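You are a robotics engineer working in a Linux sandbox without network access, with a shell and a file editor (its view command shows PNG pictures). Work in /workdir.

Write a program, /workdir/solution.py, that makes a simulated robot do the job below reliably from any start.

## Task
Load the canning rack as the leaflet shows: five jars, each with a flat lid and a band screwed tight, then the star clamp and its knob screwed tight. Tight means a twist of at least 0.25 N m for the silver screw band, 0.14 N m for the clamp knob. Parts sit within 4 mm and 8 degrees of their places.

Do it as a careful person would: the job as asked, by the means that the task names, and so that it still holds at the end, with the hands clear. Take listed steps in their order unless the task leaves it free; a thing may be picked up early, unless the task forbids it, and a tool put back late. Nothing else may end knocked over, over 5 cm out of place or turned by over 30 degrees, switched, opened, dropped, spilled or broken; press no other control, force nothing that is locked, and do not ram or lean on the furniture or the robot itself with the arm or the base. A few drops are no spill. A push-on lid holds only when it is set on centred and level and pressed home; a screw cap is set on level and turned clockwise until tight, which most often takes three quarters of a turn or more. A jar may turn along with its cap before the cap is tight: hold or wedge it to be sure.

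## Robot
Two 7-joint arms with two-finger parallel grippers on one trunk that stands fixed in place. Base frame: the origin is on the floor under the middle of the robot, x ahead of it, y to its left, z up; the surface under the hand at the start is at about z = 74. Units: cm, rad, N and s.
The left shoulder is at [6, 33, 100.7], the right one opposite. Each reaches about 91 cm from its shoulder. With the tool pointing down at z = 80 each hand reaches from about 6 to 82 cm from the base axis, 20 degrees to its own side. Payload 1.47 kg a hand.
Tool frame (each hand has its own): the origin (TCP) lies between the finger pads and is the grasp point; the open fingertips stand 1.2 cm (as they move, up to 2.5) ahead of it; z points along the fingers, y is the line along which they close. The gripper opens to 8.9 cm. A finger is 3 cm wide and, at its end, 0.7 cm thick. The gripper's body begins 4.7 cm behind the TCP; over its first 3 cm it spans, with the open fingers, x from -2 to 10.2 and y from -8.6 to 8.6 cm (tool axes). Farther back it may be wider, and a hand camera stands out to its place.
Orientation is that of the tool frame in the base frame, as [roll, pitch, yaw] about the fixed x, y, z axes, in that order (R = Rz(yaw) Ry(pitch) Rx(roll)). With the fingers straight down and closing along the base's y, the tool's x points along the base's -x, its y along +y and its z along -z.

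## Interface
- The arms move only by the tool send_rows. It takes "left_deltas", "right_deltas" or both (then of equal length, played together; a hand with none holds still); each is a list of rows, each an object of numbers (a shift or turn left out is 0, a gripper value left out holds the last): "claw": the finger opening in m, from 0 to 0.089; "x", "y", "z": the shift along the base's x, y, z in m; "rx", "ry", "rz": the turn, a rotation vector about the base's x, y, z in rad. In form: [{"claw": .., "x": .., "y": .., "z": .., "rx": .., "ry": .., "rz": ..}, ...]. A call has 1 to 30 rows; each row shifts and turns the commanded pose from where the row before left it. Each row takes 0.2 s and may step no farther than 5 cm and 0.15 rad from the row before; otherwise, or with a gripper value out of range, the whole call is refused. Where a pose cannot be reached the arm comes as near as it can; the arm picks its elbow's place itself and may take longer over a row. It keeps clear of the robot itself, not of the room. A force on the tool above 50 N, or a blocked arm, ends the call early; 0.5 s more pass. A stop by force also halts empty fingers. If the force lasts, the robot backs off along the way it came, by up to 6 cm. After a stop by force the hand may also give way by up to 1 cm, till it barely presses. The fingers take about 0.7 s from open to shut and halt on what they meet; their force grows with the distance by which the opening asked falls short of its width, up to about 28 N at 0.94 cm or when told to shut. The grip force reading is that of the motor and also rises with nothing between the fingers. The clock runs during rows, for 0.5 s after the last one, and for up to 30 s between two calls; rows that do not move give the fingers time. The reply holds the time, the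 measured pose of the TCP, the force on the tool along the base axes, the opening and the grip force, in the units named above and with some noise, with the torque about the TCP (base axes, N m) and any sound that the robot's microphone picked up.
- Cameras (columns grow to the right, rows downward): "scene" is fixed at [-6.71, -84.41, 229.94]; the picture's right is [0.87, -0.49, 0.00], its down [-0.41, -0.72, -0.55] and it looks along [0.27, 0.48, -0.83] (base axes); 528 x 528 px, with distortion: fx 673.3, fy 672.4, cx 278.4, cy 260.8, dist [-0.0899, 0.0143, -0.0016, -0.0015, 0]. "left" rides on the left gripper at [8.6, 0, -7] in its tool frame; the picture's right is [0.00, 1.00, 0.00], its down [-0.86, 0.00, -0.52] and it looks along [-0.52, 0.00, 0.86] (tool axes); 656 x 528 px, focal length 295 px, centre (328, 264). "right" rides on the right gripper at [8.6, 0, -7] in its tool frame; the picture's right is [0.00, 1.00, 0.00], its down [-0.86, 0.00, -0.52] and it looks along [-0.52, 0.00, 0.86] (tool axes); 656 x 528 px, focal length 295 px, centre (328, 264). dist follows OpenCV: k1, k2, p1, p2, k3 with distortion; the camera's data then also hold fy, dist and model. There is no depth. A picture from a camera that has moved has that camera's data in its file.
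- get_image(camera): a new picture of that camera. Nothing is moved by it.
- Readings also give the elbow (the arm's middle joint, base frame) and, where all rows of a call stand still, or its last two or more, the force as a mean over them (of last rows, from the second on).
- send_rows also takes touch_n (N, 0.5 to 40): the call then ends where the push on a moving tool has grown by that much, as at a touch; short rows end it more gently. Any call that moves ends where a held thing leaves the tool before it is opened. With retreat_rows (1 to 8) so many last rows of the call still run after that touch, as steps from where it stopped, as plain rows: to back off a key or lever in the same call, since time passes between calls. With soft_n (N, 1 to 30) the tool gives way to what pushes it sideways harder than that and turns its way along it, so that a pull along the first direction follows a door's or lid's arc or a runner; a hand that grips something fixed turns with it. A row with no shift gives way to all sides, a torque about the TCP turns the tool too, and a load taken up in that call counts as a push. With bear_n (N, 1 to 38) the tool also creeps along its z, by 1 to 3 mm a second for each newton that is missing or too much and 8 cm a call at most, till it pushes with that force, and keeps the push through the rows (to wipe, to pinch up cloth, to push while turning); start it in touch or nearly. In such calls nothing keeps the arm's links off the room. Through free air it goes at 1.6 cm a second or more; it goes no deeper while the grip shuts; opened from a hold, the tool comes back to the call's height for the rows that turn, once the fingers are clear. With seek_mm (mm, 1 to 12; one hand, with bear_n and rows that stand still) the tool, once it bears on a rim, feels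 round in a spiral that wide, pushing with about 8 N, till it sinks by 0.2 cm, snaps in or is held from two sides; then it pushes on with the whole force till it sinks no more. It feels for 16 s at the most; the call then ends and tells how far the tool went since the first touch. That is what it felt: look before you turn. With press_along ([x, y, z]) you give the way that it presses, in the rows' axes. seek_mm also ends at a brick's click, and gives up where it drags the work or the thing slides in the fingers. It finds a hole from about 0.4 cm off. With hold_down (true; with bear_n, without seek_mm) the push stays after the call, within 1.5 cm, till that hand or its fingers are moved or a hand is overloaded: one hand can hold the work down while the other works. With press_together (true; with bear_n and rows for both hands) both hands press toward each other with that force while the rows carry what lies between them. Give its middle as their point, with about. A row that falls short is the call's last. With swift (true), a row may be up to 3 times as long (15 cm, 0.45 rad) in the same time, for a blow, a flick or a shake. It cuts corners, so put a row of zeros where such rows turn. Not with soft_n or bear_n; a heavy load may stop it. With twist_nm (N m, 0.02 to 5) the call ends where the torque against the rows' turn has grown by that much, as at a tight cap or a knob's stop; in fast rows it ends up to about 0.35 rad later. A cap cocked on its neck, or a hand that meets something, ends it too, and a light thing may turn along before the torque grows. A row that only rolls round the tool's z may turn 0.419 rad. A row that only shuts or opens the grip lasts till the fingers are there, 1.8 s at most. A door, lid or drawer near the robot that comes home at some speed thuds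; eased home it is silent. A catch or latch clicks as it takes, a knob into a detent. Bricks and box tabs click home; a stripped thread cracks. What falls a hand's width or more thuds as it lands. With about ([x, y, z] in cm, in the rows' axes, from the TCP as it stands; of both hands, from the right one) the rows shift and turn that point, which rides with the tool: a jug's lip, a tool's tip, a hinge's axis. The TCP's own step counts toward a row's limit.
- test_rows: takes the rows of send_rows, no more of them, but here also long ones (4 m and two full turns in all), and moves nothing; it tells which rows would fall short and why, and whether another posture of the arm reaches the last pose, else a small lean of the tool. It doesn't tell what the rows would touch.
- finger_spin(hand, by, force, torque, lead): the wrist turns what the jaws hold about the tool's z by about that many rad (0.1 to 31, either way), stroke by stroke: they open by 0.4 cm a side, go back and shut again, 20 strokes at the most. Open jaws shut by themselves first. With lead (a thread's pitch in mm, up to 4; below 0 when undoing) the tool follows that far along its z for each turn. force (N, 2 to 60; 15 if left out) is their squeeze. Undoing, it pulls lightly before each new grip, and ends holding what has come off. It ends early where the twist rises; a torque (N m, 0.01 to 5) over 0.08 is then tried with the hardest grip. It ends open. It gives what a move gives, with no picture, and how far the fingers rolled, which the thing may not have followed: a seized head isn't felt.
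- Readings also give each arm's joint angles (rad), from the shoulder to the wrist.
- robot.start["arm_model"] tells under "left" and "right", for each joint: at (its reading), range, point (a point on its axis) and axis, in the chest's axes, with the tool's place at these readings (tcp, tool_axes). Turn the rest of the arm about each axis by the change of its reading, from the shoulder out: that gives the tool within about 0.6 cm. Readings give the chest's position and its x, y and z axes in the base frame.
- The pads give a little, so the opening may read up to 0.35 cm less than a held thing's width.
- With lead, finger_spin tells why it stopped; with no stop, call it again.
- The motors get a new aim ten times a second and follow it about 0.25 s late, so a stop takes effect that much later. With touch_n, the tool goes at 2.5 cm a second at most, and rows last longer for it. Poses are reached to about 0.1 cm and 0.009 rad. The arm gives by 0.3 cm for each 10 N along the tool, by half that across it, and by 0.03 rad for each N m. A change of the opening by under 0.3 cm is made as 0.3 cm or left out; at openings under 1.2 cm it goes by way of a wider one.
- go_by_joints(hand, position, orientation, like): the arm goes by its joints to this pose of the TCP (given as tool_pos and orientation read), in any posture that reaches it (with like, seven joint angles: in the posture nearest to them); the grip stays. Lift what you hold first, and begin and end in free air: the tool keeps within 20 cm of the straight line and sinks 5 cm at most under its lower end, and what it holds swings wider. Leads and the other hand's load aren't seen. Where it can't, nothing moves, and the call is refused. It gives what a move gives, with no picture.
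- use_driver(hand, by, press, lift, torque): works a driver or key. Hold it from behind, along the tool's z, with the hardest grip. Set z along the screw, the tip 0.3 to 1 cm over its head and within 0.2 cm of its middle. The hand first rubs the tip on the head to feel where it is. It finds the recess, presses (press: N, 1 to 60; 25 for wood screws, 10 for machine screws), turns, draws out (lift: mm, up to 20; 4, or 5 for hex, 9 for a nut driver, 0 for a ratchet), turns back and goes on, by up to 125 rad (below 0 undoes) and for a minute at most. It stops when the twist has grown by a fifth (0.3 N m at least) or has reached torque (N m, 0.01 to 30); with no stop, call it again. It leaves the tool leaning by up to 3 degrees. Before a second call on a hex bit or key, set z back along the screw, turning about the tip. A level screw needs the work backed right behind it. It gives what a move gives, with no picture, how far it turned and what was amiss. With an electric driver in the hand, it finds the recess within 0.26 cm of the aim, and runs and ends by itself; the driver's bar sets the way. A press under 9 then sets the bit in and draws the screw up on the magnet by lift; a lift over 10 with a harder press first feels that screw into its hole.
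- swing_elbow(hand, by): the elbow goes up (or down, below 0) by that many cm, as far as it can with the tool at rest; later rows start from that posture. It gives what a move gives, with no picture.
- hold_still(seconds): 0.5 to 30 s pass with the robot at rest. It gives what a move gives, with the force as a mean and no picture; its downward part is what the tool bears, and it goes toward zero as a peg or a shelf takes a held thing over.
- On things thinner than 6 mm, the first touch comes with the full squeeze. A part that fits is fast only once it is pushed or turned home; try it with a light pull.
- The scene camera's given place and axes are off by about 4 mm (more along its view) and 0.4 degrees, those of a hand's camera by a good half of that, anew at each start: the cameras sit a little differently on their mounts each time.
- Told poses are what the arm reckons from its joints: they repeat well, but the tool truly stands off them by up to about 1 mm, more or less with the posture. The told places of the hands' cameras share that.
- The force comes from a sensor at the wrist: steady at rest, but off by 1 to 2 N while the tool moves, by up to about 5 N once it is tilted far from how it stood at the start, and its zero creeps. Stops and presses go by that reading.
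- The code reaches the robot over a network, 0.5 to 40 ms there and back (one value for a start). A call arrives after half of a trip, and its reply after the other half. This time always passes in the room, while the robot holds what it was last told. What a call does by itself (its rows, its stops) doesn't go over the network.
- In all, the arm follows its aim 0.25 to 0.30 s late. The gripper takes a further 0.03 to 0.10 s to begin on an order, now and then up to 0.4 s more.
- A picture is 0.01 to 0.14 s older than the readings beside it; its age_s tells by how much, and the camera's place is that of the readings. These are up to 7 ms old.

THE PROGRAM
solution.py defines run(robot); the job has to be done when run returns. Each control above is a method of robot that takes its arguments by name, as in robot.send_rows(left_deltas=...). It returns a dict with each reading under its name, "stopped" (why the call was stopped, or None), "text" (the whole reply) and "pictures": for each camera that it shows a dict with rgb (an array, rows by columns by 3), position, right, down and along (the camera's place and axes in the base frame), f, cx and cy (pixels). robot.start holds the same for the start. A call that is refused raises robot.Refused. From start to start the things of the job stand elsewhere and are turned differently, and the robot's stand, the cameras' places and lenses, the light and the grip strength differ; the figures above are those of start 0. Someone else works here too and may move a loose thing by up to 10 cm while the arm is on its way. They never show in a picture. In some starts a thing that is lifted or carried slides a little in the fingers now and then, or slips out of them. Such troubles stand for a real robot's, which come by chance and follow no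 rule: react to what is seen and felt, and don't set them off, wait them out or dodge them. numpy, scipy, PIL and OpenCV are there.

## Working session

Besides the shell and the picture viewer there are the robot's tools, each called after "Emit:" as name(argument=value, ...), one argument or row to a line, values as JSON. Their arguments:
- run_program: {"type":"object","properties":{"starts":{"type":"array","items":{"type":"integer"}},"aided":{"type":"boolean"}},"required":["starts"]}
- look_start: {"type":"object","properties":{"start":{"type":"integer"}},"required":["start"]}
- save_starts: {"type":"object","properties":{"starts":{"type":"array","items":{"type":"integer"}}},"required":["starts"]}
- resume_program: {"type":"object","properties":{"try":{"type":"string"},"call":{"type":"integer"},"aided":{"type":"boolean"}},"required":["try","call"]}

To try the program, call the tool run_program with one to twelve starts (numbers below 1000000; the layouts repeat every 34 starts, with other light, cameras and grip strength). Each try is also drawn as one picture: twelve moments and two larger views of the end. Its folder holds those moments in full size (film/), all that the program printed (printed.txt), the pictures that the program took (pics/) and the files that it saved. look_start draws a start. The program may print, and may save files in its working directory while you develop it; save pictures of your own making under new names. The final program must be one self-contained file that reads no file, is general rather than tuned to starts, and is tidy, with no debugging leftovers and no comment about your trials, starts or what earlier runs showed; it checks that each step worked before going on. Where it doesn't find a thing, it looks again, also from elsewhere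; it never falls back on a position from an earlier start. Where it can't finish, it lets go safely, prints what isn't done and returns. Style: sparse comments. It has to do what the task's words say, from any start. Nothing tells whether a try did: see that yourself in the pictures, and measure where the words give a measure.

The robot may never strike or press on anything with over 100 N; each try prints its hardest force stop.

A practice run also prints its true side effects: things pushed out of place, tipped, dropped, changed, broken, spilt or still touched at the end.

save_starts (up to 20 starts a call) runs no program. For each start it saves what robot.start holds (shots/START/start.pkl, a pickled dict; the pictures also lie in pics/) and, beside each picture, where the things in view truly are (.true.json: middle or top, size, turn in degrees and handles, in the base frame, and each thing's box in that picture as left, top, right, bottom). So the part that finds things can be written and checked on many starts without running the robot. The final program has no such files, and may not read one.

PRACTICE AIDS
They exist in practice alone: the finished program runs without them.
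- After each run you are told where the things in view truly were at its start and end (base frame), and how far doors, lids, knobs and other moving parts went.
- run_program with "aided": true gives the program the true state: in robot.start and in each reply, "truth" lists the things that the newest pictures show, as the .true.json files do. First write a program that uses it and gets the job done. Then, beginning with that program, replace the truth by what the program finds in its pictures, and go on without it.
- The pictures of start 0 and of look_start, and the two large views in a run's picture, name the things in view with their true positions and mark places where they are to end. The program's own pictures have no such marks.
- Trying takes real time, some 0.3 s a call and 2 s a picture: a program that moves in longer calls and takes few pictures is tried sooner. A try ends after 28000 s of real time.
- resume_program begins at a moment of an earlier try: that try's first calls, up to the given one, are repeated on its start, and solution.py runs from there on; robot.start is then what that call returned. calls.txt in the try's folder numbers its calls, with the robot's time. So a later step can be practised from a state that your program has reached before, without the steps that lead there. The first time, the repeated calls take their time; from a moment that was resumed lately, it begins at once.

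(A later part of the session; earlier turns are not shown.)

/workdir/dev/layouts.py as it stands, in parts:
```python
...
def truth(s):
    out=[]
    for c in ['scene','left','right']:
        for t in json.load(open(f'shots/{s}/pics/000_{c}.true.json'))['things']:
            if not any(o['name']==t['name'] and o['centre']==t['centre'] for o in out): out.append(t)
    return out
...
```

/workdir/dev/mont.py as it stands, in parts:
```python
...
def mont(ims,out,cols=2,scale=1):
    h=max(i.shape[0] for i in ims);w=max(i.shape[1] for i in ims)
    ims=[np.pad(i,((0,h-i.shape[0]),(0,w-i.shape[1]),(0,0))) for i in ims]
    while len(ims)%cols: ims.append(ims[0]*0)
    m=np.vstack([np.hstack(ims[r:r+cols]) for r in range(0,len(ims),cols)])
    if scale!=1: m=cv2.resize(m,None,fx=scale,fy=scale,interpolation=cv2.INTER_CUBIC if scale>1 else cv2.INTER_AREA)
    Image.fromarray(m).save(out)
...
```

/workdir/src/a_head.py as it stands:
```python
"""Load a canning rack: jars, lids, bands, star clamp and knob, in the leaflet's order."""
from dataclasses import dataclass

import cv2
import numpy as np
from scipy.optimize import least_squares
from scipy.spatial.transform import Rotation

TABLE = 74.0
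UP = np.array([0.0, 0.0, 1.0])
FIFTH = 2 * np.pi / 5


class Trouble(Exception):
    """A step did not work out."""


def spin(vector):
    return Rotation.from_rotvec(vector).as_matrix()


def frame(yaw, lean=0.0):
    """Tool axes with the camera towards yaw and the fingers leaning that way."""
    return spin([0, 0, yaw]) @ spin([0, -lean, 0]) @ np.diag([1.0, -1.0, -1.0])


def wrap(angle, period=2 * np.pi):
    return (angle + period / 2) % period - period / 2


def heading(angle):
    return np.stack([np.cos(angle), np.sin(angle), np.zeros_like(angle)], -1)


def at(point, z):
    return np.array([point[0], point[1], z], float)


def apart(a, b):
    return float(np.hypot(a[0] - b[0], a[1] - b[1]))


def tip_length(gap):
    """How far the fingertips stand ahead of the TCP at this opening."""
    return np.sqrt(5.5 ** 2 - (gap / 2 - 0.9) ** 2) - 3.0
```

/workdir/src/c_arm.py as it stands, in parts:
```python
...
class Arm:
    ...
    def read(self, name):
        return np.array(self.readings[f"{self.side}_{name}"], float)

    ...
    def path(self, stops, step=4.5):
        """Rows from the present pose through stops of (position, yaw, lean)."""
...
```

```bash
cd /workdir && cat dev/geo.py dev/mont.py dev/layouts.py dev/top.py dev/base.py && ls runs/018_start3 && grep PIC runs/018_start3/log.txt | head -60 && cat shots/3/pics/*left*.true.json | head -c 3000
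```

```text
import pickle,numpy as np,cv2,sys
from PIL import Image
sys.path.insert(0,'dev')
from mont import mont
def L(f): return pickle.load(open(f,'rb'))['pic']
def proj(p,P):
    P=np.asarray(P,float)-p['position']
    c=P@p['along'];a=P@p['right']/c;b=P@p['down']/c
    if 'dist' in p:
        k1,k2,p1,p2,k3=p['dist'];r=a*a+b*b;g=1+k1*r+k2*r*r
        a,b=a*g+2*p1*a*b+p2*(r+2*a*a),b*g+p1*(r+2*b*b)+2*p2*a*b
    return np.stack([a*p['f']+p['cx'],b*p.get('fy',p['f'])+p['cy']],-1)
def plane(p,o,u,v,hw,hh,s,grid=1):
    a=(np.arange(int(2*hw*s))+.5)/s-hw; b=hh-(np.arange(int(2*hh*s))+.5)/s
    P=np.array(o,float)+a[None,:,None]*np.array(u,float)+b[:,None,None]*np.array(v,float)
    q=proj(p,P).astype('f4')
    im=cv2.remap(p['rgb'],q[...,0],q[...,1],cv2.INTER_CUBIC)
    if grid:
        ov=im.copy()
        for k in np.arange(-30,30,grid):
            c=(0,255,0) if k else (255,255,0)
            cv2.line(ov,(int((k+hw)*s),0),(int((k+hw)*s),9999),c,1); cv2.line(ov,(0,int((hh-k)*s)),(9999,int((hh-k)*s)),c,1)
        im=cv2.addWeighted(im,.7,ov,.3,0)
    return im
def top(p,o,h,s,grid=1): return plane(p,o,[0,-1,0],[1,0,0],h,h,s,grid)
def side(p,o,hw,hh,s,grid=1): return plane(p,o,[0,-1,0],[0,0,1],hw,hh,s,grid)
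import sys,pickle,numpy as np,cv2
from PIL import Image
def load(f):
    if f.endswith('.pkl'): return pickle.load(open(f,'rb'))['pic']['rgb']
    return np.array(Image.open(f).convert('RGB'))
def mont(ims,out,cols=2,scale=1):
    h=max(i.shape[0] for i in ims);w=max(i.shape[1] for i in ims)
    ims=[np.pad(i,((0,h-i.shape[0]),(0,w-i.shape[1]),(0,0))) for i in ims]
    while len(ims)%cols: ims.append(ims[0]*0)
    m=np.vstack([np.hstack(ims[r:r+cols]) for r in range(0,len(ims),cols)])
    if scale!=1: m=cv2.resize(m,None,fx=scale,fy=scale,interpolation=cv2.INTER_CUBIC if scale>1 else cv2.INTER_AREA)
    Image.fromarray(m).save(out)
if __name__=='__main__':
    mont([load(f) for f in sys.argv[4:]],sys.argv[1],int(sys.argv[2]),float(sys.argv[3]))
import json,pickle,numpy as np,cv2
from PIL import Image
def truth(s):
    out=[]
    for c in ['scene','left','right']:
        for t in json.load(open(f'shots/{s}/pics/000_{c}.true.json'))['things']:
            if not any(o['name']==t['name'] and o['centre']==t['centre'] for o in out): out.append(t)
    return out
if __name__=='__main__':
  names={}
  for s in range(34):
    T=truth(s); d=pickle.load(open(f'shots/{s}/start.pkl','rb'))
    print(s, 'cam',d['pictures']['scene']['position'],d['pictures']['scene']['f'], d['left_tool_pos'], d['right_tool_pos'])
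    for n in sorted(set(t['name'] for t in T)):
        names.setdefault(n,[]).extend([t for t in T if t['name']==n])
  for n,l in names.items():
    c=np.array([t['centre'] for t in l]); print(n,len(l),c.min(0),c.max(0),set(tuple(t['size']) for t in l), set(k for t in l for k in t))
  for k in range(3):
    ims=[pickle.load(open(f'shots/{s}/start.pkl','rb'))['pictures']['scene']['rgb'] for s in range(12*k,min(34,12*k+12))]
    ims=[cv2.resize(i,(440,440),interpolation=cv2.INTER_AREA) for i in ims]
    while len(ims)<12: ims.append(ims[0]*0)
    Image.fromarray(np.vstack([np.hstack(ims[4*r:4*r+4]) for r in range(3)])).save(f'dev/scenes{k}.png')
import sys; sys.path.insert(0,'dev')
from layouts import *
def ortho(p,z,x0=20,x1=110,y0=-55,y1=80,s=3.2):
    xs=x1-np.arange(int((x1-x0)*s))/s; ys=y1-np.arange(int((y1-y0)*s))/s
    X,Y=np.meshgrid(xs,ys,indexing='ij')
    P=np.stack([X,Y,np.full_like(X,z)],-1)-p['position']
    a=P@p['right'];b=P@p['down'];c=P@p['along']
    a/=c;b/=c
    if 'dist' in p:
        k1,k2,p1,p2,k3=p['dist'];r=a*a+b*b;g=1+k1*r+k2*r*r
        a,b=a*g+2*p1*a*b+p2*(r+2*a*a),b*g+p1*(r+2*b*b)+2*p2*a*b
    return cv2.remap(p['rgb'],(a*p['f']+p['cx']).astype('f4'),(b*p.get('fy',p['f'])+p['cy']).astype('f4'),cv2.INTER_LINEAR)
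ims=[]
for s in range(34):
    d=pickle.load(open(f'shots/{s}/start.pkl','rb'))
    im=ortho(d['pictures']['scene'],75).copy()
    for t in truth(s):
        x,y,_=t['centre']; cv2.circle(im,(int((80-y)*3.2),int((110-x)*3.2)),int(t['size'][0]*1.6),(0,255,0),1)
    cv2.putText(im,str(s),(5,20),0,0.7,(255,255,0),2)
    ims.append(im)
ims+= [ims[0]*0]*6
for k in range(2):
    Image.fromarray(np.vstack([np.hstack(ims[20*k+4*r:20*k+4*r+4]) for r in range(5)])).save(f'dev/top{k}.png')
d=pickle.load(open(f'shots/11/start.pkl','rb'))
Image.fromarray(cv2.resize(d['pictures']['scene']['rgb'][20:180,230:460],None,fx=5,fy=5,interpolation=cv2.INTER_CUBIC)).save('dev/leaf.png')
import numpy as np, cv2, time, pickle
from scipy.spatial.transform import Rotation as Rot
DOWN=np.diag([-1.,1.,-1.])
def Rz(a): return Rot.from_rotvec([0,0,a]).as_matrix()
def Ry(a): return Rot.from_rotvec([0,a,0]).as_matrix()
class Bot:
    def __init__(s,robot):
        s.r=robot; s.last=robot.start
    def pos(s,h): return np.array(s.last[h+'_tool_pos'],float)
    def rot(s,h): return Rot.from_euler('xyz',s.last[h+'_orientation']).as_matrix()
    def show(s,h,tag=''):
        l=s.last
        print(tag,'t',l['time'],'p',l[h+'_tool_pos'],'o',l[h+'_orientation'],'F',l[h+'_contact_force'],'T',l[h+'_wrist_torque'],'gap',l[h+'_finger_gap'],l[h+'_finger_force'],'j',l[h+'_joint angles'],'stop',l['stopped'],'pics',list(l.get('pictures',{})))
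    def send(s,h,rows,**k):
        s.last=s.r.send_rows(**{h+'_deltas':rows},**k); return s.last
    def rows(s,d,w=(0,0,0),step=4.5,claw=None,astep=0.14):
        d=np.array(d,float);w=np.array(w,float)
        n=int(max(1,np.ceil(np.linalg.norm(d)/step),np.ceil(np.linalg.norm(w)/astep)))
        r=dict(zip(['x','y','z','rx','ry','rz'],map(float,[*(d/100/n),*(w/n)])))
        if claw is not None: r['claw']=claw/100
        return [dict(r) for _ in range(n)]
    def go(s,h,p,R=None,step=4.5,claw=None,**k):
        w=(0,0,0) if R is None else Rot.from_matrix(R@s.rot(h).T).as_rotvec()
        rows=s.rows(np.array(p)-s.pos(h),w,step,claw)
        for i in range(0,len(rows),30):
            s.send(h,rows[i:i+30],**k)
            if s.last['stopped']: break
        return s.last
    def grip(s,h,w): return s.send(h,[{'claw':w/100}])
    def pic(s,c,name=None):
        r=s.r.get_image(camera=c); p=r['pictures'][c]
        if name: pickle.dump({'pic':p,'truth':r.get('truth'),'last':{k:v for k,v in s.last.items() if k!='pictures'}},open(name+'.pkl','wb'))
        return p
def tip(w): return 1.2+np.sqrt(5.5**2-(3.5465-(8.89-w)/2)**2)-4.2039
def tool(yaw,tilt=0): return Rz(yaw)@Ry(-tilt)@np.diag([1.,-1,-1])
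def brief(b,h,tag=''):
    l=b.last
    print(tag,'t',l['time'],'p',l[h+'_tool_pos'],'yaw',l[h+'_orientation'][2],'F',l[h+'_contact_force'],'T',l[h+'_wrist_torque'],'gap',l[h+'_finger_gap'],l[h+'_finger_force'],l['stopped'] or '')
def extra(b):
    keys=('left_','right_','time','chest','right joints','left joints')
    print('   >>',[t for t in b.last['text'].split('\n') if not t.startswith(keys)])
def near(b,p,r=4):
    t=b.r.get_image(camera='scene')['truth']
    for o in t:
        if np.hypot(o['centre'][0]-p[0],o['centre'][1]-p[1])<r: print('   ',o['name'],o['centre'],o['yaw'],o['tilt'],o['foot_top_z'])
def turn(b,h,a):
    b.send(h,b.rows((0,0,0),(0,0,a),astep=0.4))
def tr(b,p,r=3):
    return ' '.join('%s:%s/%d/%d'%(o['name'].split()[-1],o['centre'],o['yaw'],o['tilt']) for o in b.last.get('truth',[]) if np.hypot(o['centre'][0]-p[0],o['centre'][1]-p[1])<r)
def yaws(b,p,r=3):
    return [int(o['yaw']) for o in b.last.get('truth',[]) if np.hypot(o['centre'][0]-p[0],o['centre'][1]-p[1])<r]
def mini(b,h,tag=''):
    l=b.last
    print(tag,'z',l[h+'_tool_pos'][2],'yaw',l[h+'_orientation'][2],'F',l[h+'_contact_force'],'Tz',l[h+'_wrist_torque'][2],'g',l[h+'_finger_gap'],(l['stopped'] or '')[:70])
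def fk(model,q,chest=(0,0,100.7)):
    R=np.eye(3); t=np.zeros(3); P=[];A=[]
    for p,a,q0,qi in zip(model['point'],model['axis'],model['at'],q):
        p=R@np.array(p)+t; a=R@np.array(a); a/=np.linalg.norm(a); P.append(p);A.append(a)
        S=Rot.from_rotvec(a*(qi-q0)).as_matrix(); R=S@R; t=S@(t-p)+p
    tcp=R@np.array(model['tcp'])+t
    J=np.array([[*np.cross(a,(tcp-p)/100),*a] for p,a in zip(P,A)]).T
    return tcp+chest,R@np.array(model['tool_axes']).T,J
def give(b,h):
    _,R,J=fk(b.r.start['arm_model'][h],b.last[h+'_joint angles'])
    C=J@np.diag(1/np.array([1500,1500,1000,1000,1000,800,800.]))@J.T
    C[:3,:3]+=R@np.diag([1.5e-4,1.5e-4,3e-4])@R.T
    C[3:,3:]+=np.eye(3)*0.03
    return C
def push(b,h,F,n=3,tol=0.8,gain=1.0):
    for i in range(n):
        e=np.array(F)-np.array(b.last[h+'_contact_force'])
        if np.abs(e).max()<tol: break
        d=-give(b,h)[:3,:3]@e*gain
        b.send(h,[dict(zip('xyz',map(float,d/2)))]*2+[{}]*2)
calls.txt
film
film.png
log.txt
pics
printed.txt
solution.py
v0004.pkl
v0006.pkl
v0008.pkl
v0010.pkl
v0012.pkl
v0014.pkl
v0016.pkl
v0018.pkl
v0020.pkl
v0022.pkl
v0024.pkl
v0026.pkl
v0028.pkl
v0030.pkl
v0032.pkl
v0034.pkl
v0036.pkl
v0040.pkl
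v0042.pkl
v0044.pkl
v0046.pkl
v0048.pkl
v0050.pkl
v0052.pkl
v0054.pkl
v0056.pkl
v0058.pkl
v0060.pkl
v0062.pkl
v0064.pkl
v0066.pkl
v0068.pkl
v0070.pkl
v0072.pkl
4 PIC left survey
6 PIC left survey
8 PIC left survey
10 PIC left survey
12 PIC left cal
14 PIC left cal
16 PIC left cal
18 PIC left cal
20 PIC left cal
22 PIC left cal
24 PIC left cal
26 PIC left rack
28 PIC left rack
30 PIC left jar
32 PIC left jar
34 PIC left jar
36 PIC left star
40 PIC right survey
42 PIC right survey
44 PIC right cal
46 PIC right cal
48 PIC right cal
50 PIC right cal
52 PIC right cal
54 PIC right cal
56 PIC right cal
58 PIC right rack
60 PIC right rack
62 PIC right lid
64 PIC right lid
66 PIC right lid
68 PIC right band
70 PIC right band
72 PIC right band
{"time_s": 0.0, "things": [{"name": "round canning rack", "centre": [65.5, 10.0, 79.6], "size": [22.0, 22.0, 11.2], "yaw": -90.0, "tilt": 0, "foot_top_z": [74.0, 85.2], "box": [228, 241, 369, 359]}, {"name": "open strawberry jam jar", "centre": [48.3, 9.3, 77.6], "size": [5.8, 5.8, 7.2], "yaw": -148.0, "tilt": 0, "foot_top_z": [74.0, 81.2], "box": [261, 178, 311, 238]}, {"name": "flat gold lid", "centre": [72.9, -9.9, 76.0], "size": [4.8, 4.8, 0.5], "yaw": -89.0, "tilt": 0, "foot_top_z": [75.8, 76.3]}, {"name": "open strawberry jam jar", "centre": [52.2, 38.5, 77.6], "size": [5.8, 5.8, 7.2], "yaw": 148.0, "tilt": 0, "foot_top_z": [74.0, 81.2], "box": [476, 206, 544, 265]}, {"name": "flat gold lid", "centre": [73.0, -18.1, 76.0], "size": [4.8, 4.8, 0.5], "yaw": -89.0, "tilt": 0, "foot_top_z": [75.8, 76.3], "box": [125, 330, 155, 351]}, {"name": "open strawberry jam jar", "centre": [53.2, 54.9, 77.6], "size": [5.8, 5.8, 7.2], "yaw": -162.0, "tilt": 0, "foot_top_z": [74.0, 81.2], "box": [587, 213, 656, 272]}, {"name": "flat gold lid", "centre":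 [73.1, -26.3, 76.0], "size": [4.8, 4.8, 0.5], "yaw": -89.0, "tilt": 0, "foot_top_z": [75.8, 76.3], "box": [78, 331, 108, 352]}, {"name": "open strawberry jam jar", "centre": [50.9, 27.1, 77.6], "size": [5.8, 5.8, 7.2], "yaw": -112.0, "tilt": 0, "foot_top_z": [74.0, 81.2], "box": [397, 197, 453, 256]}, {"name": "flat gold lid", "centre": [65.1, -14.1, 76.0], "size": [4.8, 4.8, 0.5], "yaw": -89.0, "tilt": 0, "foot_top_z": [75.8, 76.3], "box": [133, 293, 165, 317]}, {"name": "open strawberry jam jar", "centre": [60.9, 42.3, 77.6], "size": [5.8, 5.8, 7.2], "yaw": -90.0, "tilt": 0, "foot_top_z": [74.0, 81.2], "box": [486, 262, 548, 318]}, {"name": "flat gold lid", "centre": [65.2, -22.3, 76.0], "size": [4.8, 4.8, 0.5], "yaw": -89.0, "tilt": 0, "foot_top_z": [75.8, 76.3], "box": [81, 293, 114, 318]}, {"name": "blue star clamp", "centre": [76.5, 43.6, 77.0], "size": [13.4, 12.7, 1.6], "yaw": -31.0, "tilt": 0, "foot_top_z": [76.2, 77.8], "box": [480, 328, 528, 372]}, {"name": "silver screw band", "centre": [48.1, -7.8, 74.7], "size": [5.6, 5.4, 1.5], "yaw": -8.0, "tilt": 0, "foot_top_z": [74.0, 75.5], "box": [138, 177, 185, 220]}, {"name": "silver screw band", "centre": [54.9, -31.1, 74.7], "size": [5.6, 5.4, 1.5], "yaw": 86.0, "tilt": 0, "foot_top_z": [74.0, 75.5], "box": [0, 225, 41, 262]}, {"name": "silver screw band", "centre": [54.8, -16.9, 74.7], "size": [5.6, 5.4, 1.5], "yaw": -98.0, "tilt": 0, "foot_top_z": [74.0, 75.5], "box": [89, 224, 135, 262]}, {"name": "silver screw band", "centre": [83.1, 1.3, 74.7], "size": [5.6, 5.4, 1.5], "yaw": -31.0, "tilt": 0, "foot_top_z": [74.0, 75.5], "box": [246, 361, 275, 385]}]}
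```

```bash
cd /workdir && cat > dev/data.py <<'E'
import pickle,glob,cv2,numpy as np,sys
sys.path.insert(0,'/workdir/dev')
from mont import mont
def load(f):
    d=pickle.load(open(f,'rb'))
    if d['pic']['rgb'].ndim<3: d['pic']['rgb']=cv2.imdecode(d['pic']['rgb'],1)
    d['file']=f
    return d
def every(run,tag=None,cam=None):
    out=[]
    for f in sorted(glob.glob(run+'/v*.pkl')):
        d=pickle.load(open(f,'rb'))
        if (tag is None or str(d['tag']).startswith(tag)) and (cam is None or d['cam']==cam): out.append(load(f))
    return out
if __name__=='__main__':
    run=sys.argv[1]; ims=[load('%s/v%04d.pkl'%(run,int(n)))['pic']['rgb'] for n in sys.argv[4:]]
    mont(ims,'dev/v.png',int(sys.argv[2]),float(sys.argv[3]))
E
python dev/data.py runs/018_start3 3 0.8 4 6 8 10 40 42
```

```text
(no output)
```

View /workdir/dev/v.png

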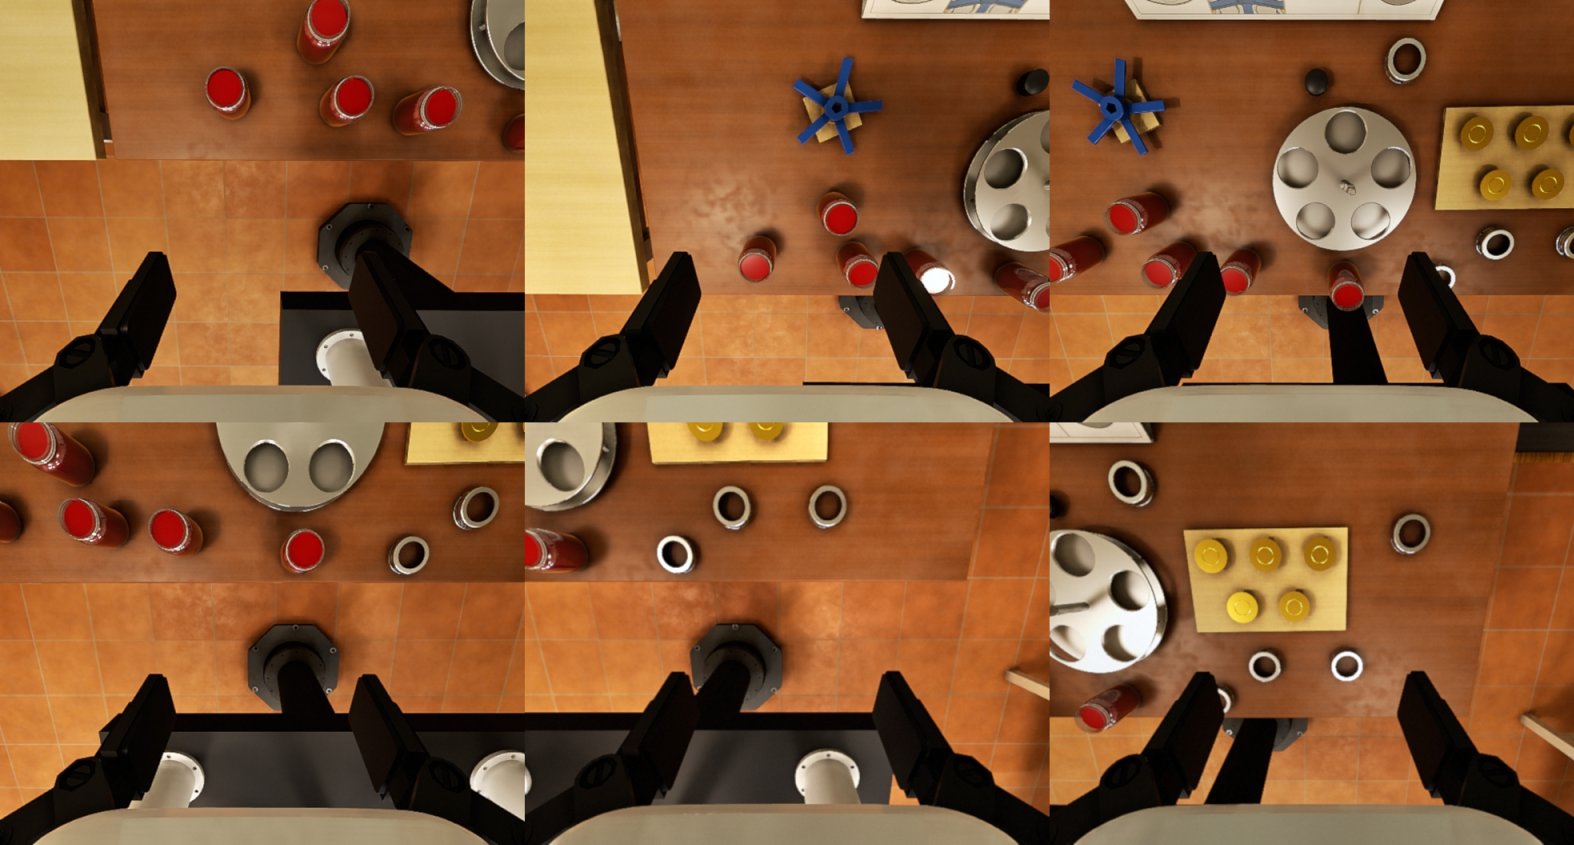

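```bash
cd /workdir && python dev/data.py runs/018_start3 3 0.8 12 14 18 22 26 30 36 62 68 && cp dev/v.png dev/v2.png && python dev/data.py runs/018_start42 3 0.8 6 8 42 14 26 28 30 36 62
```

```text
(no output)
```

View /workdir/dev/v2.png

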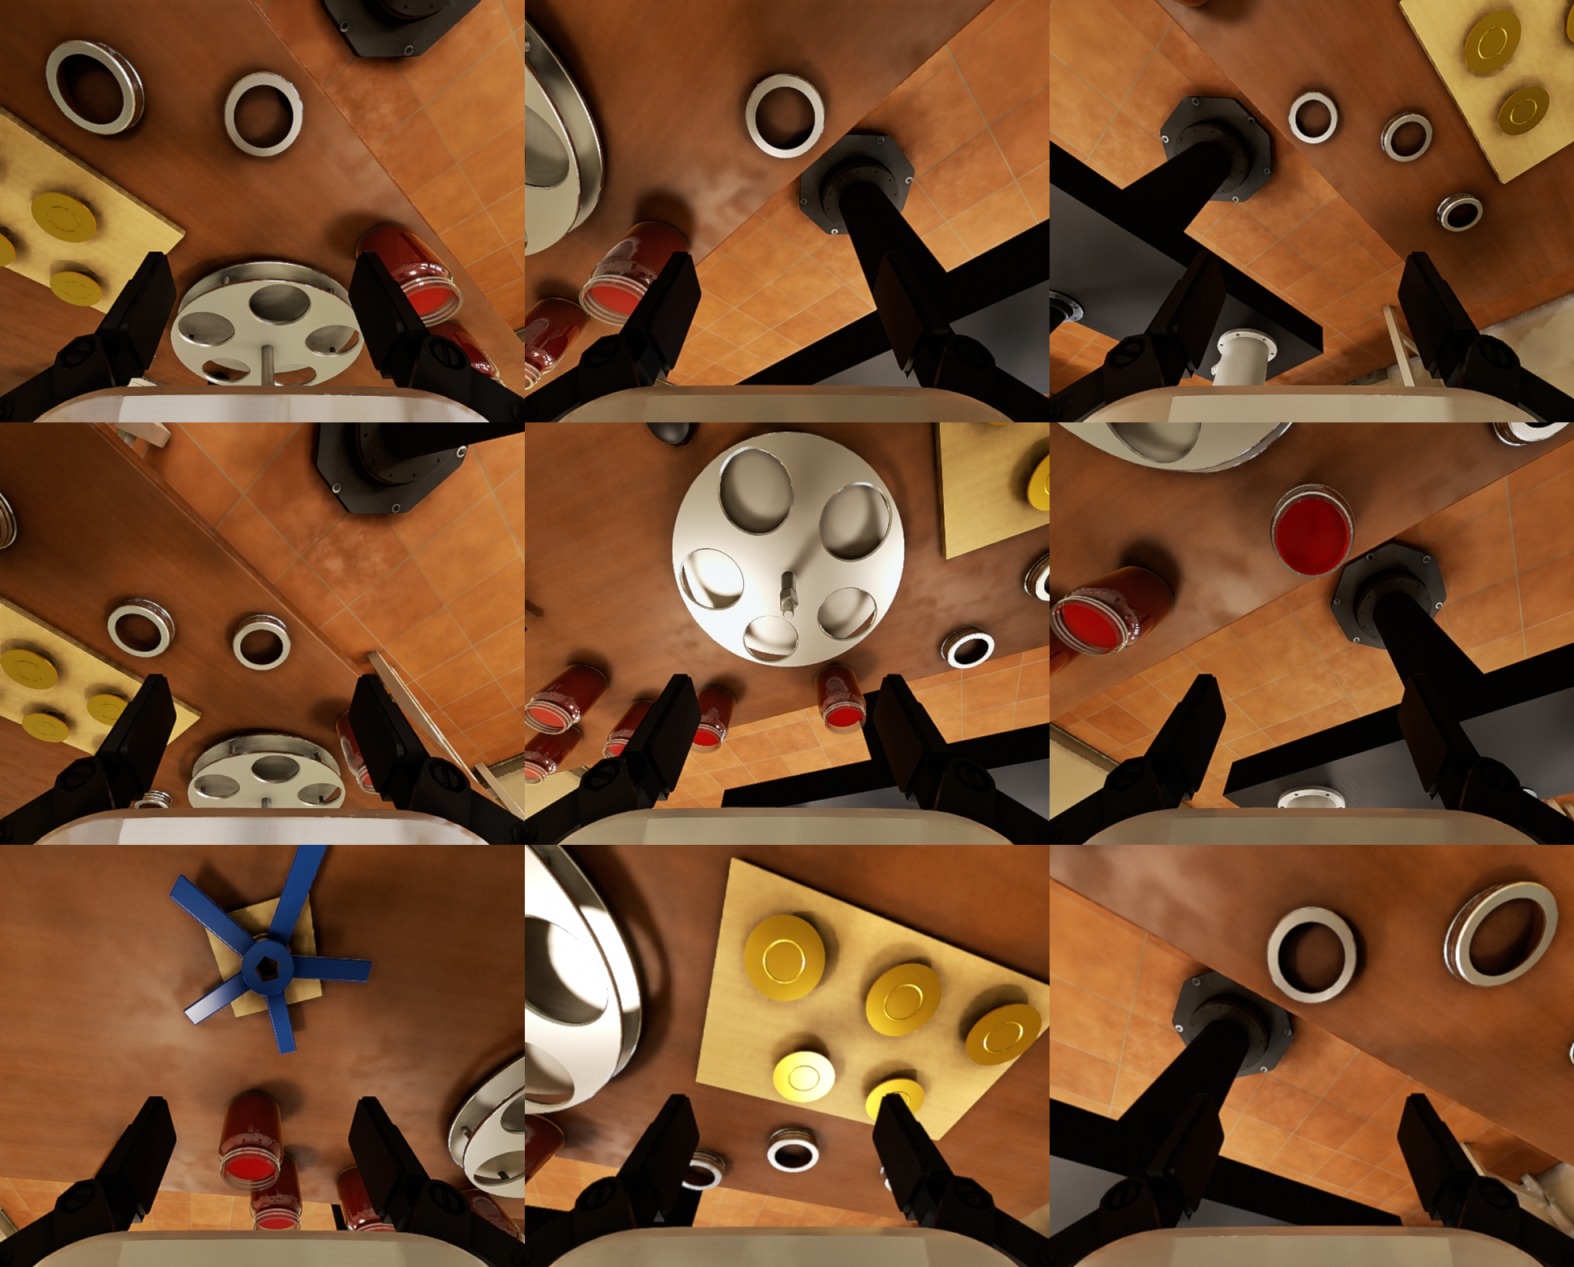

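View /workdir/dev/v.png

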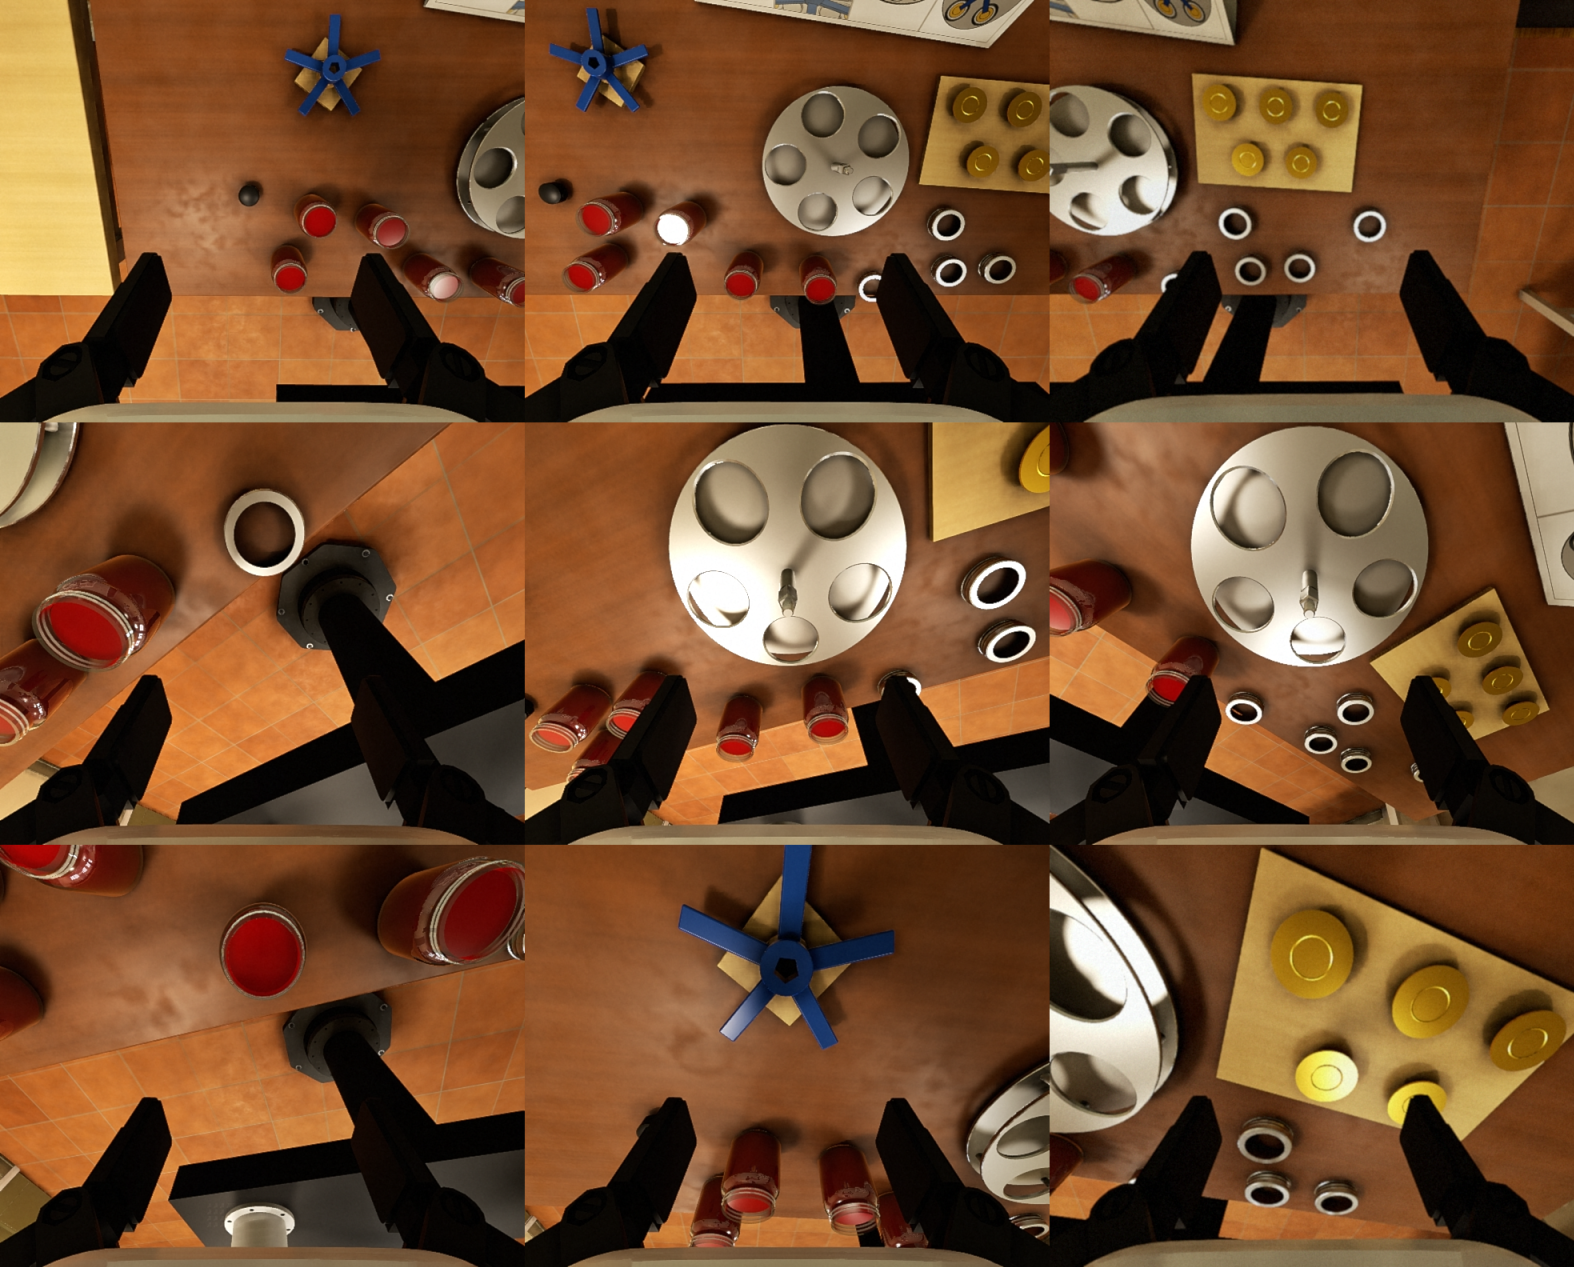

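```bash
cd /workdir && cat > dev/t2.py <<'E'
import sys; sys.path.insert(0,'dev')
exec(open('src/a_head.py').read())
from layouts import truth
import pickle
def stretch(sh,pos,axes):
    z = axes[:, 2]; line = pos - 24.7 * z - sh; out = line - z * (line @ z)
    return np.linalg.norm(line - 7.6 * out / np.linalg.norm(out))
def need(sh,p,zs):
    b=np.arctan2(p[1]-sh[1],p[0]-sh[0])
    for l in range(0,70,2):
        if all(stretch(sh,at(p,z),frame(b,np.radians(l)))<64 for z in zs): return l
    return 99
for s in range(34):
    T=truth(s); st=pickle.load(open(f'shots/{s}/start.pkl','rb'))
    L=np.add(st['chest position'],st['arm_model']['left']['point'][0]);R=np.add(st['chest position'],st['arm_model']['right']['point'][0])
    r=[t for t in T if 'rack' in t['name']][0]
    H=[np.array(r['centre'])+7.5*heading(np.radians(r['yaw']+90+72*k)) for k in range(5)]
    f=lambda P,zs:' '.join('%d/%d'%(need(L,p,zs),need(R,p,zs)) for p in P)
    of=lambda n:[t['centre'] for t in T if n in t['name']]
    print(s,'rack',r['centre'][:2],'H',f(H,[83,89]),'| lid',f(of('lid'),[78,86]),'| band',f(of('band'),[77,86]),'| jar',max(need(L,p,[80,90]) for p in of('jar')),'star',f(of('star'),[79,88]))
print(L,R)
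E
python dev/t2.py
```

```text
0 rack [52.4, 8.0] H 0/0 0/0 0/0 0/0 0/0 | lid 0/0 14/0 32/0 0/0 10/0 | band 0/0 0/0 0/0 22/0 | jar 0 star 0/99
1 rack [49.2, 10.1] H 0/0 0/0 0/0 0/0 0/0 | lid 2/0 12/0 26/0 0/0 6/0 | band 2/0 18/0 0/0 0/0 | jar 0 star 0/99
2 rack [58.1, 26.9] H 0/8 0/28 0/48 0/30 0/8 | lid 0/0 8/0 20/0 0/0 0/0 | band 0/0 0/0 0/0 32/0 | jar 0 star 0/99
3 rack [65.5, 10.0] H 2/22 0/22 0/4 0/0 0/4 | lid 22/0 36/0 99/0 12/0 26/0 | band 0/0 24/0 0/0 34/38 | jar 0 star 2/99
4 rack [51.7, 8.4] H 0/0 0/0 0/0 0/0 0/0 | lid 12/0 24/0 50/0 4/0 18/0 | band 0/0 99/0 10/0 0/0 | jar 2 star 0/99
5 rack [52.1, 9.5] H 0/0 0/0 0/0 0/0 0/0 | lid 2/0 14/0 28/0 0/0 8/0 | band 0/0 0/0 0/0 0/0 | jar 0 star 0/99
6 rack [60.8, 14.1] H 0/0 0/0 0/8 0/22 0/14 | lid 6/0 16/0 30/0 0/0 8/0 | band 0/0 0/0 0/0 26/0 | jar 0 star 0/99
7 rack [61.6, 9.1] H 0/0 0/10 0/16 0/0 0/0 | lid 26/2 44/0 99/0 16/0 30/0 | band 0/0 0/0 4/0 0/0 | jar 0 star 0/99
8 rack [68.0, 7.5] H 0/20 0/0 0/0 8/10 6/28 | lid 36/8 99/2 99/0 20/0 36/0 | band 0/0 0/0 44/0 0/0 | jar 0 star 14/99
9 rack [64.2, 17.6] H 0/32 0/32 0/12 0/0 0/12 | lid 24/14 44/12 99/10 16/0 32/0 | band 0/0 12/0 0/0 8/0 | jar 0 star 2/99
10 rack [55.5, 10.0] H 0/4 0/6 0/0 0/0 0/0 | lid 10/0 22/0 40/0 2/0 14/0 | band 0/0 99/0 0/0 6/0 | jar 0 star 0/99
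11 rack [62.7, 19.2] H 0/8 0/30 0/36 0/16 0/0 | lid 4/4 14/0 26/0 0/0 4/0 | band 0/0 0/0 0/0 0/0 | jar 0 star 0/99
12 rack [56.0, 9.3] H 0/4 0/4 0/0 0/0 0/0 | lid 16/0 30/0 99/0 8/0 20/0 | band 0/0 0/0 0/0 2/0 | jar 0 star 0/99
13 rack [60.9, 19.8] H 0/4 0/0 0/16 0/34 0/26 | lid 2/0 16/0 32/0 0/0 10/0 | band 0/0 0/0 0/0 0/0 | jar 0 star 0/99
14 rack [61.2, 10.9] H 0/0 0/0 0/10 0/18 0/6 | lid 12/0 32/0 99/0 12/0 32/0 | band 0/0 0/0 14/0 0/0 | jar 0 star 0/99
15 rack [55.5, 5.0] H 0/0 0/0 0/0 0/0 0/0 | lid 16/0 30/0 99/0 8/0 22/0 | band 0/0 4/0 28/0 0/0 | jar 0 star 0/99
16 rack [46.9, 14.6] H 0/0 0/0 0/0 0/0 0/0 | lid 0/0 6/0 18/0 0/0 0/0 | band 0/0 0/0 20/0 0/0 | jar 0 star 0/99
17 rack [63.5, 9.7] H 0/16 0/20 0/2 0/0 0/0 | lid 38/10 99/10 99/12 28/0 99/0 | band 0/0 22/0 0/0 36/0 | jar 0 star 0/99
18 rack [55.5, 15.0] H 0/10 0/14 0/0 0/0 0/0 | lid 8/0 20/0 36/0 0/0 12/0 | band 6/14 0/0 0/0 0/0 | jar 0 star 0/99
19 rack [56.8, 15.0] H 0/14 0/14 0/0 0/0 0/0 | lid 8/0 18/0 34/0 0/0 10/0 | band 0/0 0/0 0/0 99/0 | jar 0 star 0/99
20 rack [60.5, 10.0] H 0/12 0/14 0/0 0/0 0/0 | lid 30/2 99/0 99/0 18/0 36/0 | band 0/0 0/0 0/0 24/18 | jar 0 star 0/99
21 rack [56.1, 17.0] H 0/8 0/0 0/0 0/8 0/20 | lid 0/0 6/0 18/0 0/0 0/0 | band 0/0 38/0 0/0 26/0 | jar 0 star 0/99
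22 rack [56.1, 9.3] H 0/0 0/6 0/0 0/0 0/0 | lid 2/0 14/0 28/0 0/0 8/0 | band 0/0 99/0 0/0 50/0 | jar 0 star 0/56
23 rack [64.0, 13.2] H 0/26 0/22 0/2 0/0 0/10 | lid 40/12 99/8 99/6 26/0 48/0 | band 0/0 0/0 28/0 12/0 | jar 0 star 0/99
24 rack [64.2, 19.6] H 0/40 0/34 0/12 0/2 0/18 | lid 18/10 32/6 99/2 8/0 22/0 | band 0/0 18/0 0/0 0/0 | jar 0 star 0/99
25 rack [52.5, 9.7] H 0/0 0/0 0/0 0/0 0/0 | lid 8/0 18/0 36/0 0/0 12/0 | band 0/0 20/0 0/0 0/0 | jar 0 star 0/99
26 rack [59.4, 26.0] H 0/10 0/6 0/26 0/48 0/34 | lid 16/12 24/4 40/0 4/0 12/0 | band 0/0 0/0 6/0 0/0 | jar 0 star 4/99
27 rack [58.3, 2.8] H 0/0 0/0 0/0 0/0 0/0 | lid 24/0 42/0 99/0 14/0 30/0 | band 0/0 0/0 99/0 0/0 | jar 0 star 0/99
28 rack [66.7, 20.2] H 0/54 0/42 0/16 0/8 0/24 | lid 8/8 18/0 32/0 0/0 8/0 | band 0/0 0/0 0/0 0/0 | jar 0 star 0/99
29 rack [56.5, 16.1] H 0/14 0/16 0/0 0/0 0/0 | lid 10/0 18/0 30/0 0/0 8/0 | band 0/0 0/0 16/0 0/36 | jar 0 star 0/99
30 rack [60.5, 25.0] H 0/38 0/44 0/22 0/6 0/14 | lid 4/16 10/6 20/0 0/0 0/0 | band 0/0 0/0 0/0 0/0 | jar 0 star 0/99
31 rack [63.0, 4.0] H 0/12 0/6 0/0 0/0 2/0 | lid 24/0 42/0 99/0 14/0 30/0 | band 2/0 0/0 0/0 18/0 | jar 0 star 0/99
32 rack [52.7, 10.3] H 0/0 0/2 0/0 0/0 0/0 | lid 30/8 50/2 99/0 16/0 28/0 | band 14/22 20/0 0/0 32/0 | jar 0 star 0/99
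33 rack [55.6, 5.2] H 0/0 0/0 0/0 0/0 0/0 | lid 36/0 99/0 99/0 22/0 40/0 | band 0/0 2/0 99/0 0/0 | jar 0 star 0/99
[  5.99  32.99 100.69] [  5.99 -33.01 100.69]
```

```bash
cd /workdir && cat > dev/t.py <<'E'
import sys; sys.path.insert(0,'dev')
from data import *; from geo import top,side,plane
def tr(d,n): return [t for t in d['truth'] if n in t['name']]
ims=[]
def near(d,n):
    p=d['pic']; return min(tr(d,n),key=lambda t:np.hypot(*(np.array(t['centre'][:2])-p['position'][:2])))
for run,k,n,z,h in [(3,30,'jar',81.2,4),(42,32,'jar',81.2,4),(3,62,'lid',76.3,4),(3,14,'band',75.5,4),(42,36,'star',77.8,8),(3,26,'rack',76.5,12)]:
    d=load('runs/018_start%d/v%04d.pkl'%(run,k)); t=near(d,n); print(t,d['pic']['position'])
    ims.append(top(d['pic'],[*t['centre'][:2],z],h,240/h,1))
mont(ims,'dev/v.png',3,1)
E
python dev/t.py
```

```text
{'name': 'open strawberry jam jar', 'centre': [48.3, 9.3, 77.6], 'size': [5.8, 5.8, 7.2], 'yaw': -148.0, 'tilt': 0, 'foot_top_z': [74.0, 81.2]} [50.42  8.21 96.02]
{'name': 'open strawberry jam jar', 'centre': [59.1, 31.3, 77.6], 'size': [5.8, 5.8, 7.2], 'yaw': -18.0, 'tilt': 0, 'foot_top_z': [74.0, 81.2]} [61.67 31.23 96.01]
{'name': 'flat gold lid', 'centre': [72.9, -9.9, 76.0], 'size': [4.8, 4.8, 0.5], 'yaw': -89.0, 'tilt': 0, 'foot_top_z': [75.8, 76.3]} [75.26 -8.98 91.03]
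{'name': 'silver screw band', 'centre': [48.1, -7.8, 74.7], 'size': [5.6, 5.4, 1.5], 'yaw': -8.0, 'tilt': 0, 'foot_top_z': [74.0, 75.5]} [50.12 -9.85 92.23]
{'name': 'blue star clamp', 'centre': [81.7, 40.4, 77.0], 'size': [13.4, 12.7, 1.6], 'yaw': -90.0, 'tilt': 0, 'foot_top_z': [76.2, 77.8]} [84.24 40.75 92.65]
{'name': 'round canning rack', 'centre': [65.5, 10.0, 79.6], 'size': [22.0, 22.0, 11.2], 'yaw': -90.0, 'tilt': 0, 'foot_top_z': [74.0, 85.2]} [72.12  7.61 99.48]
```

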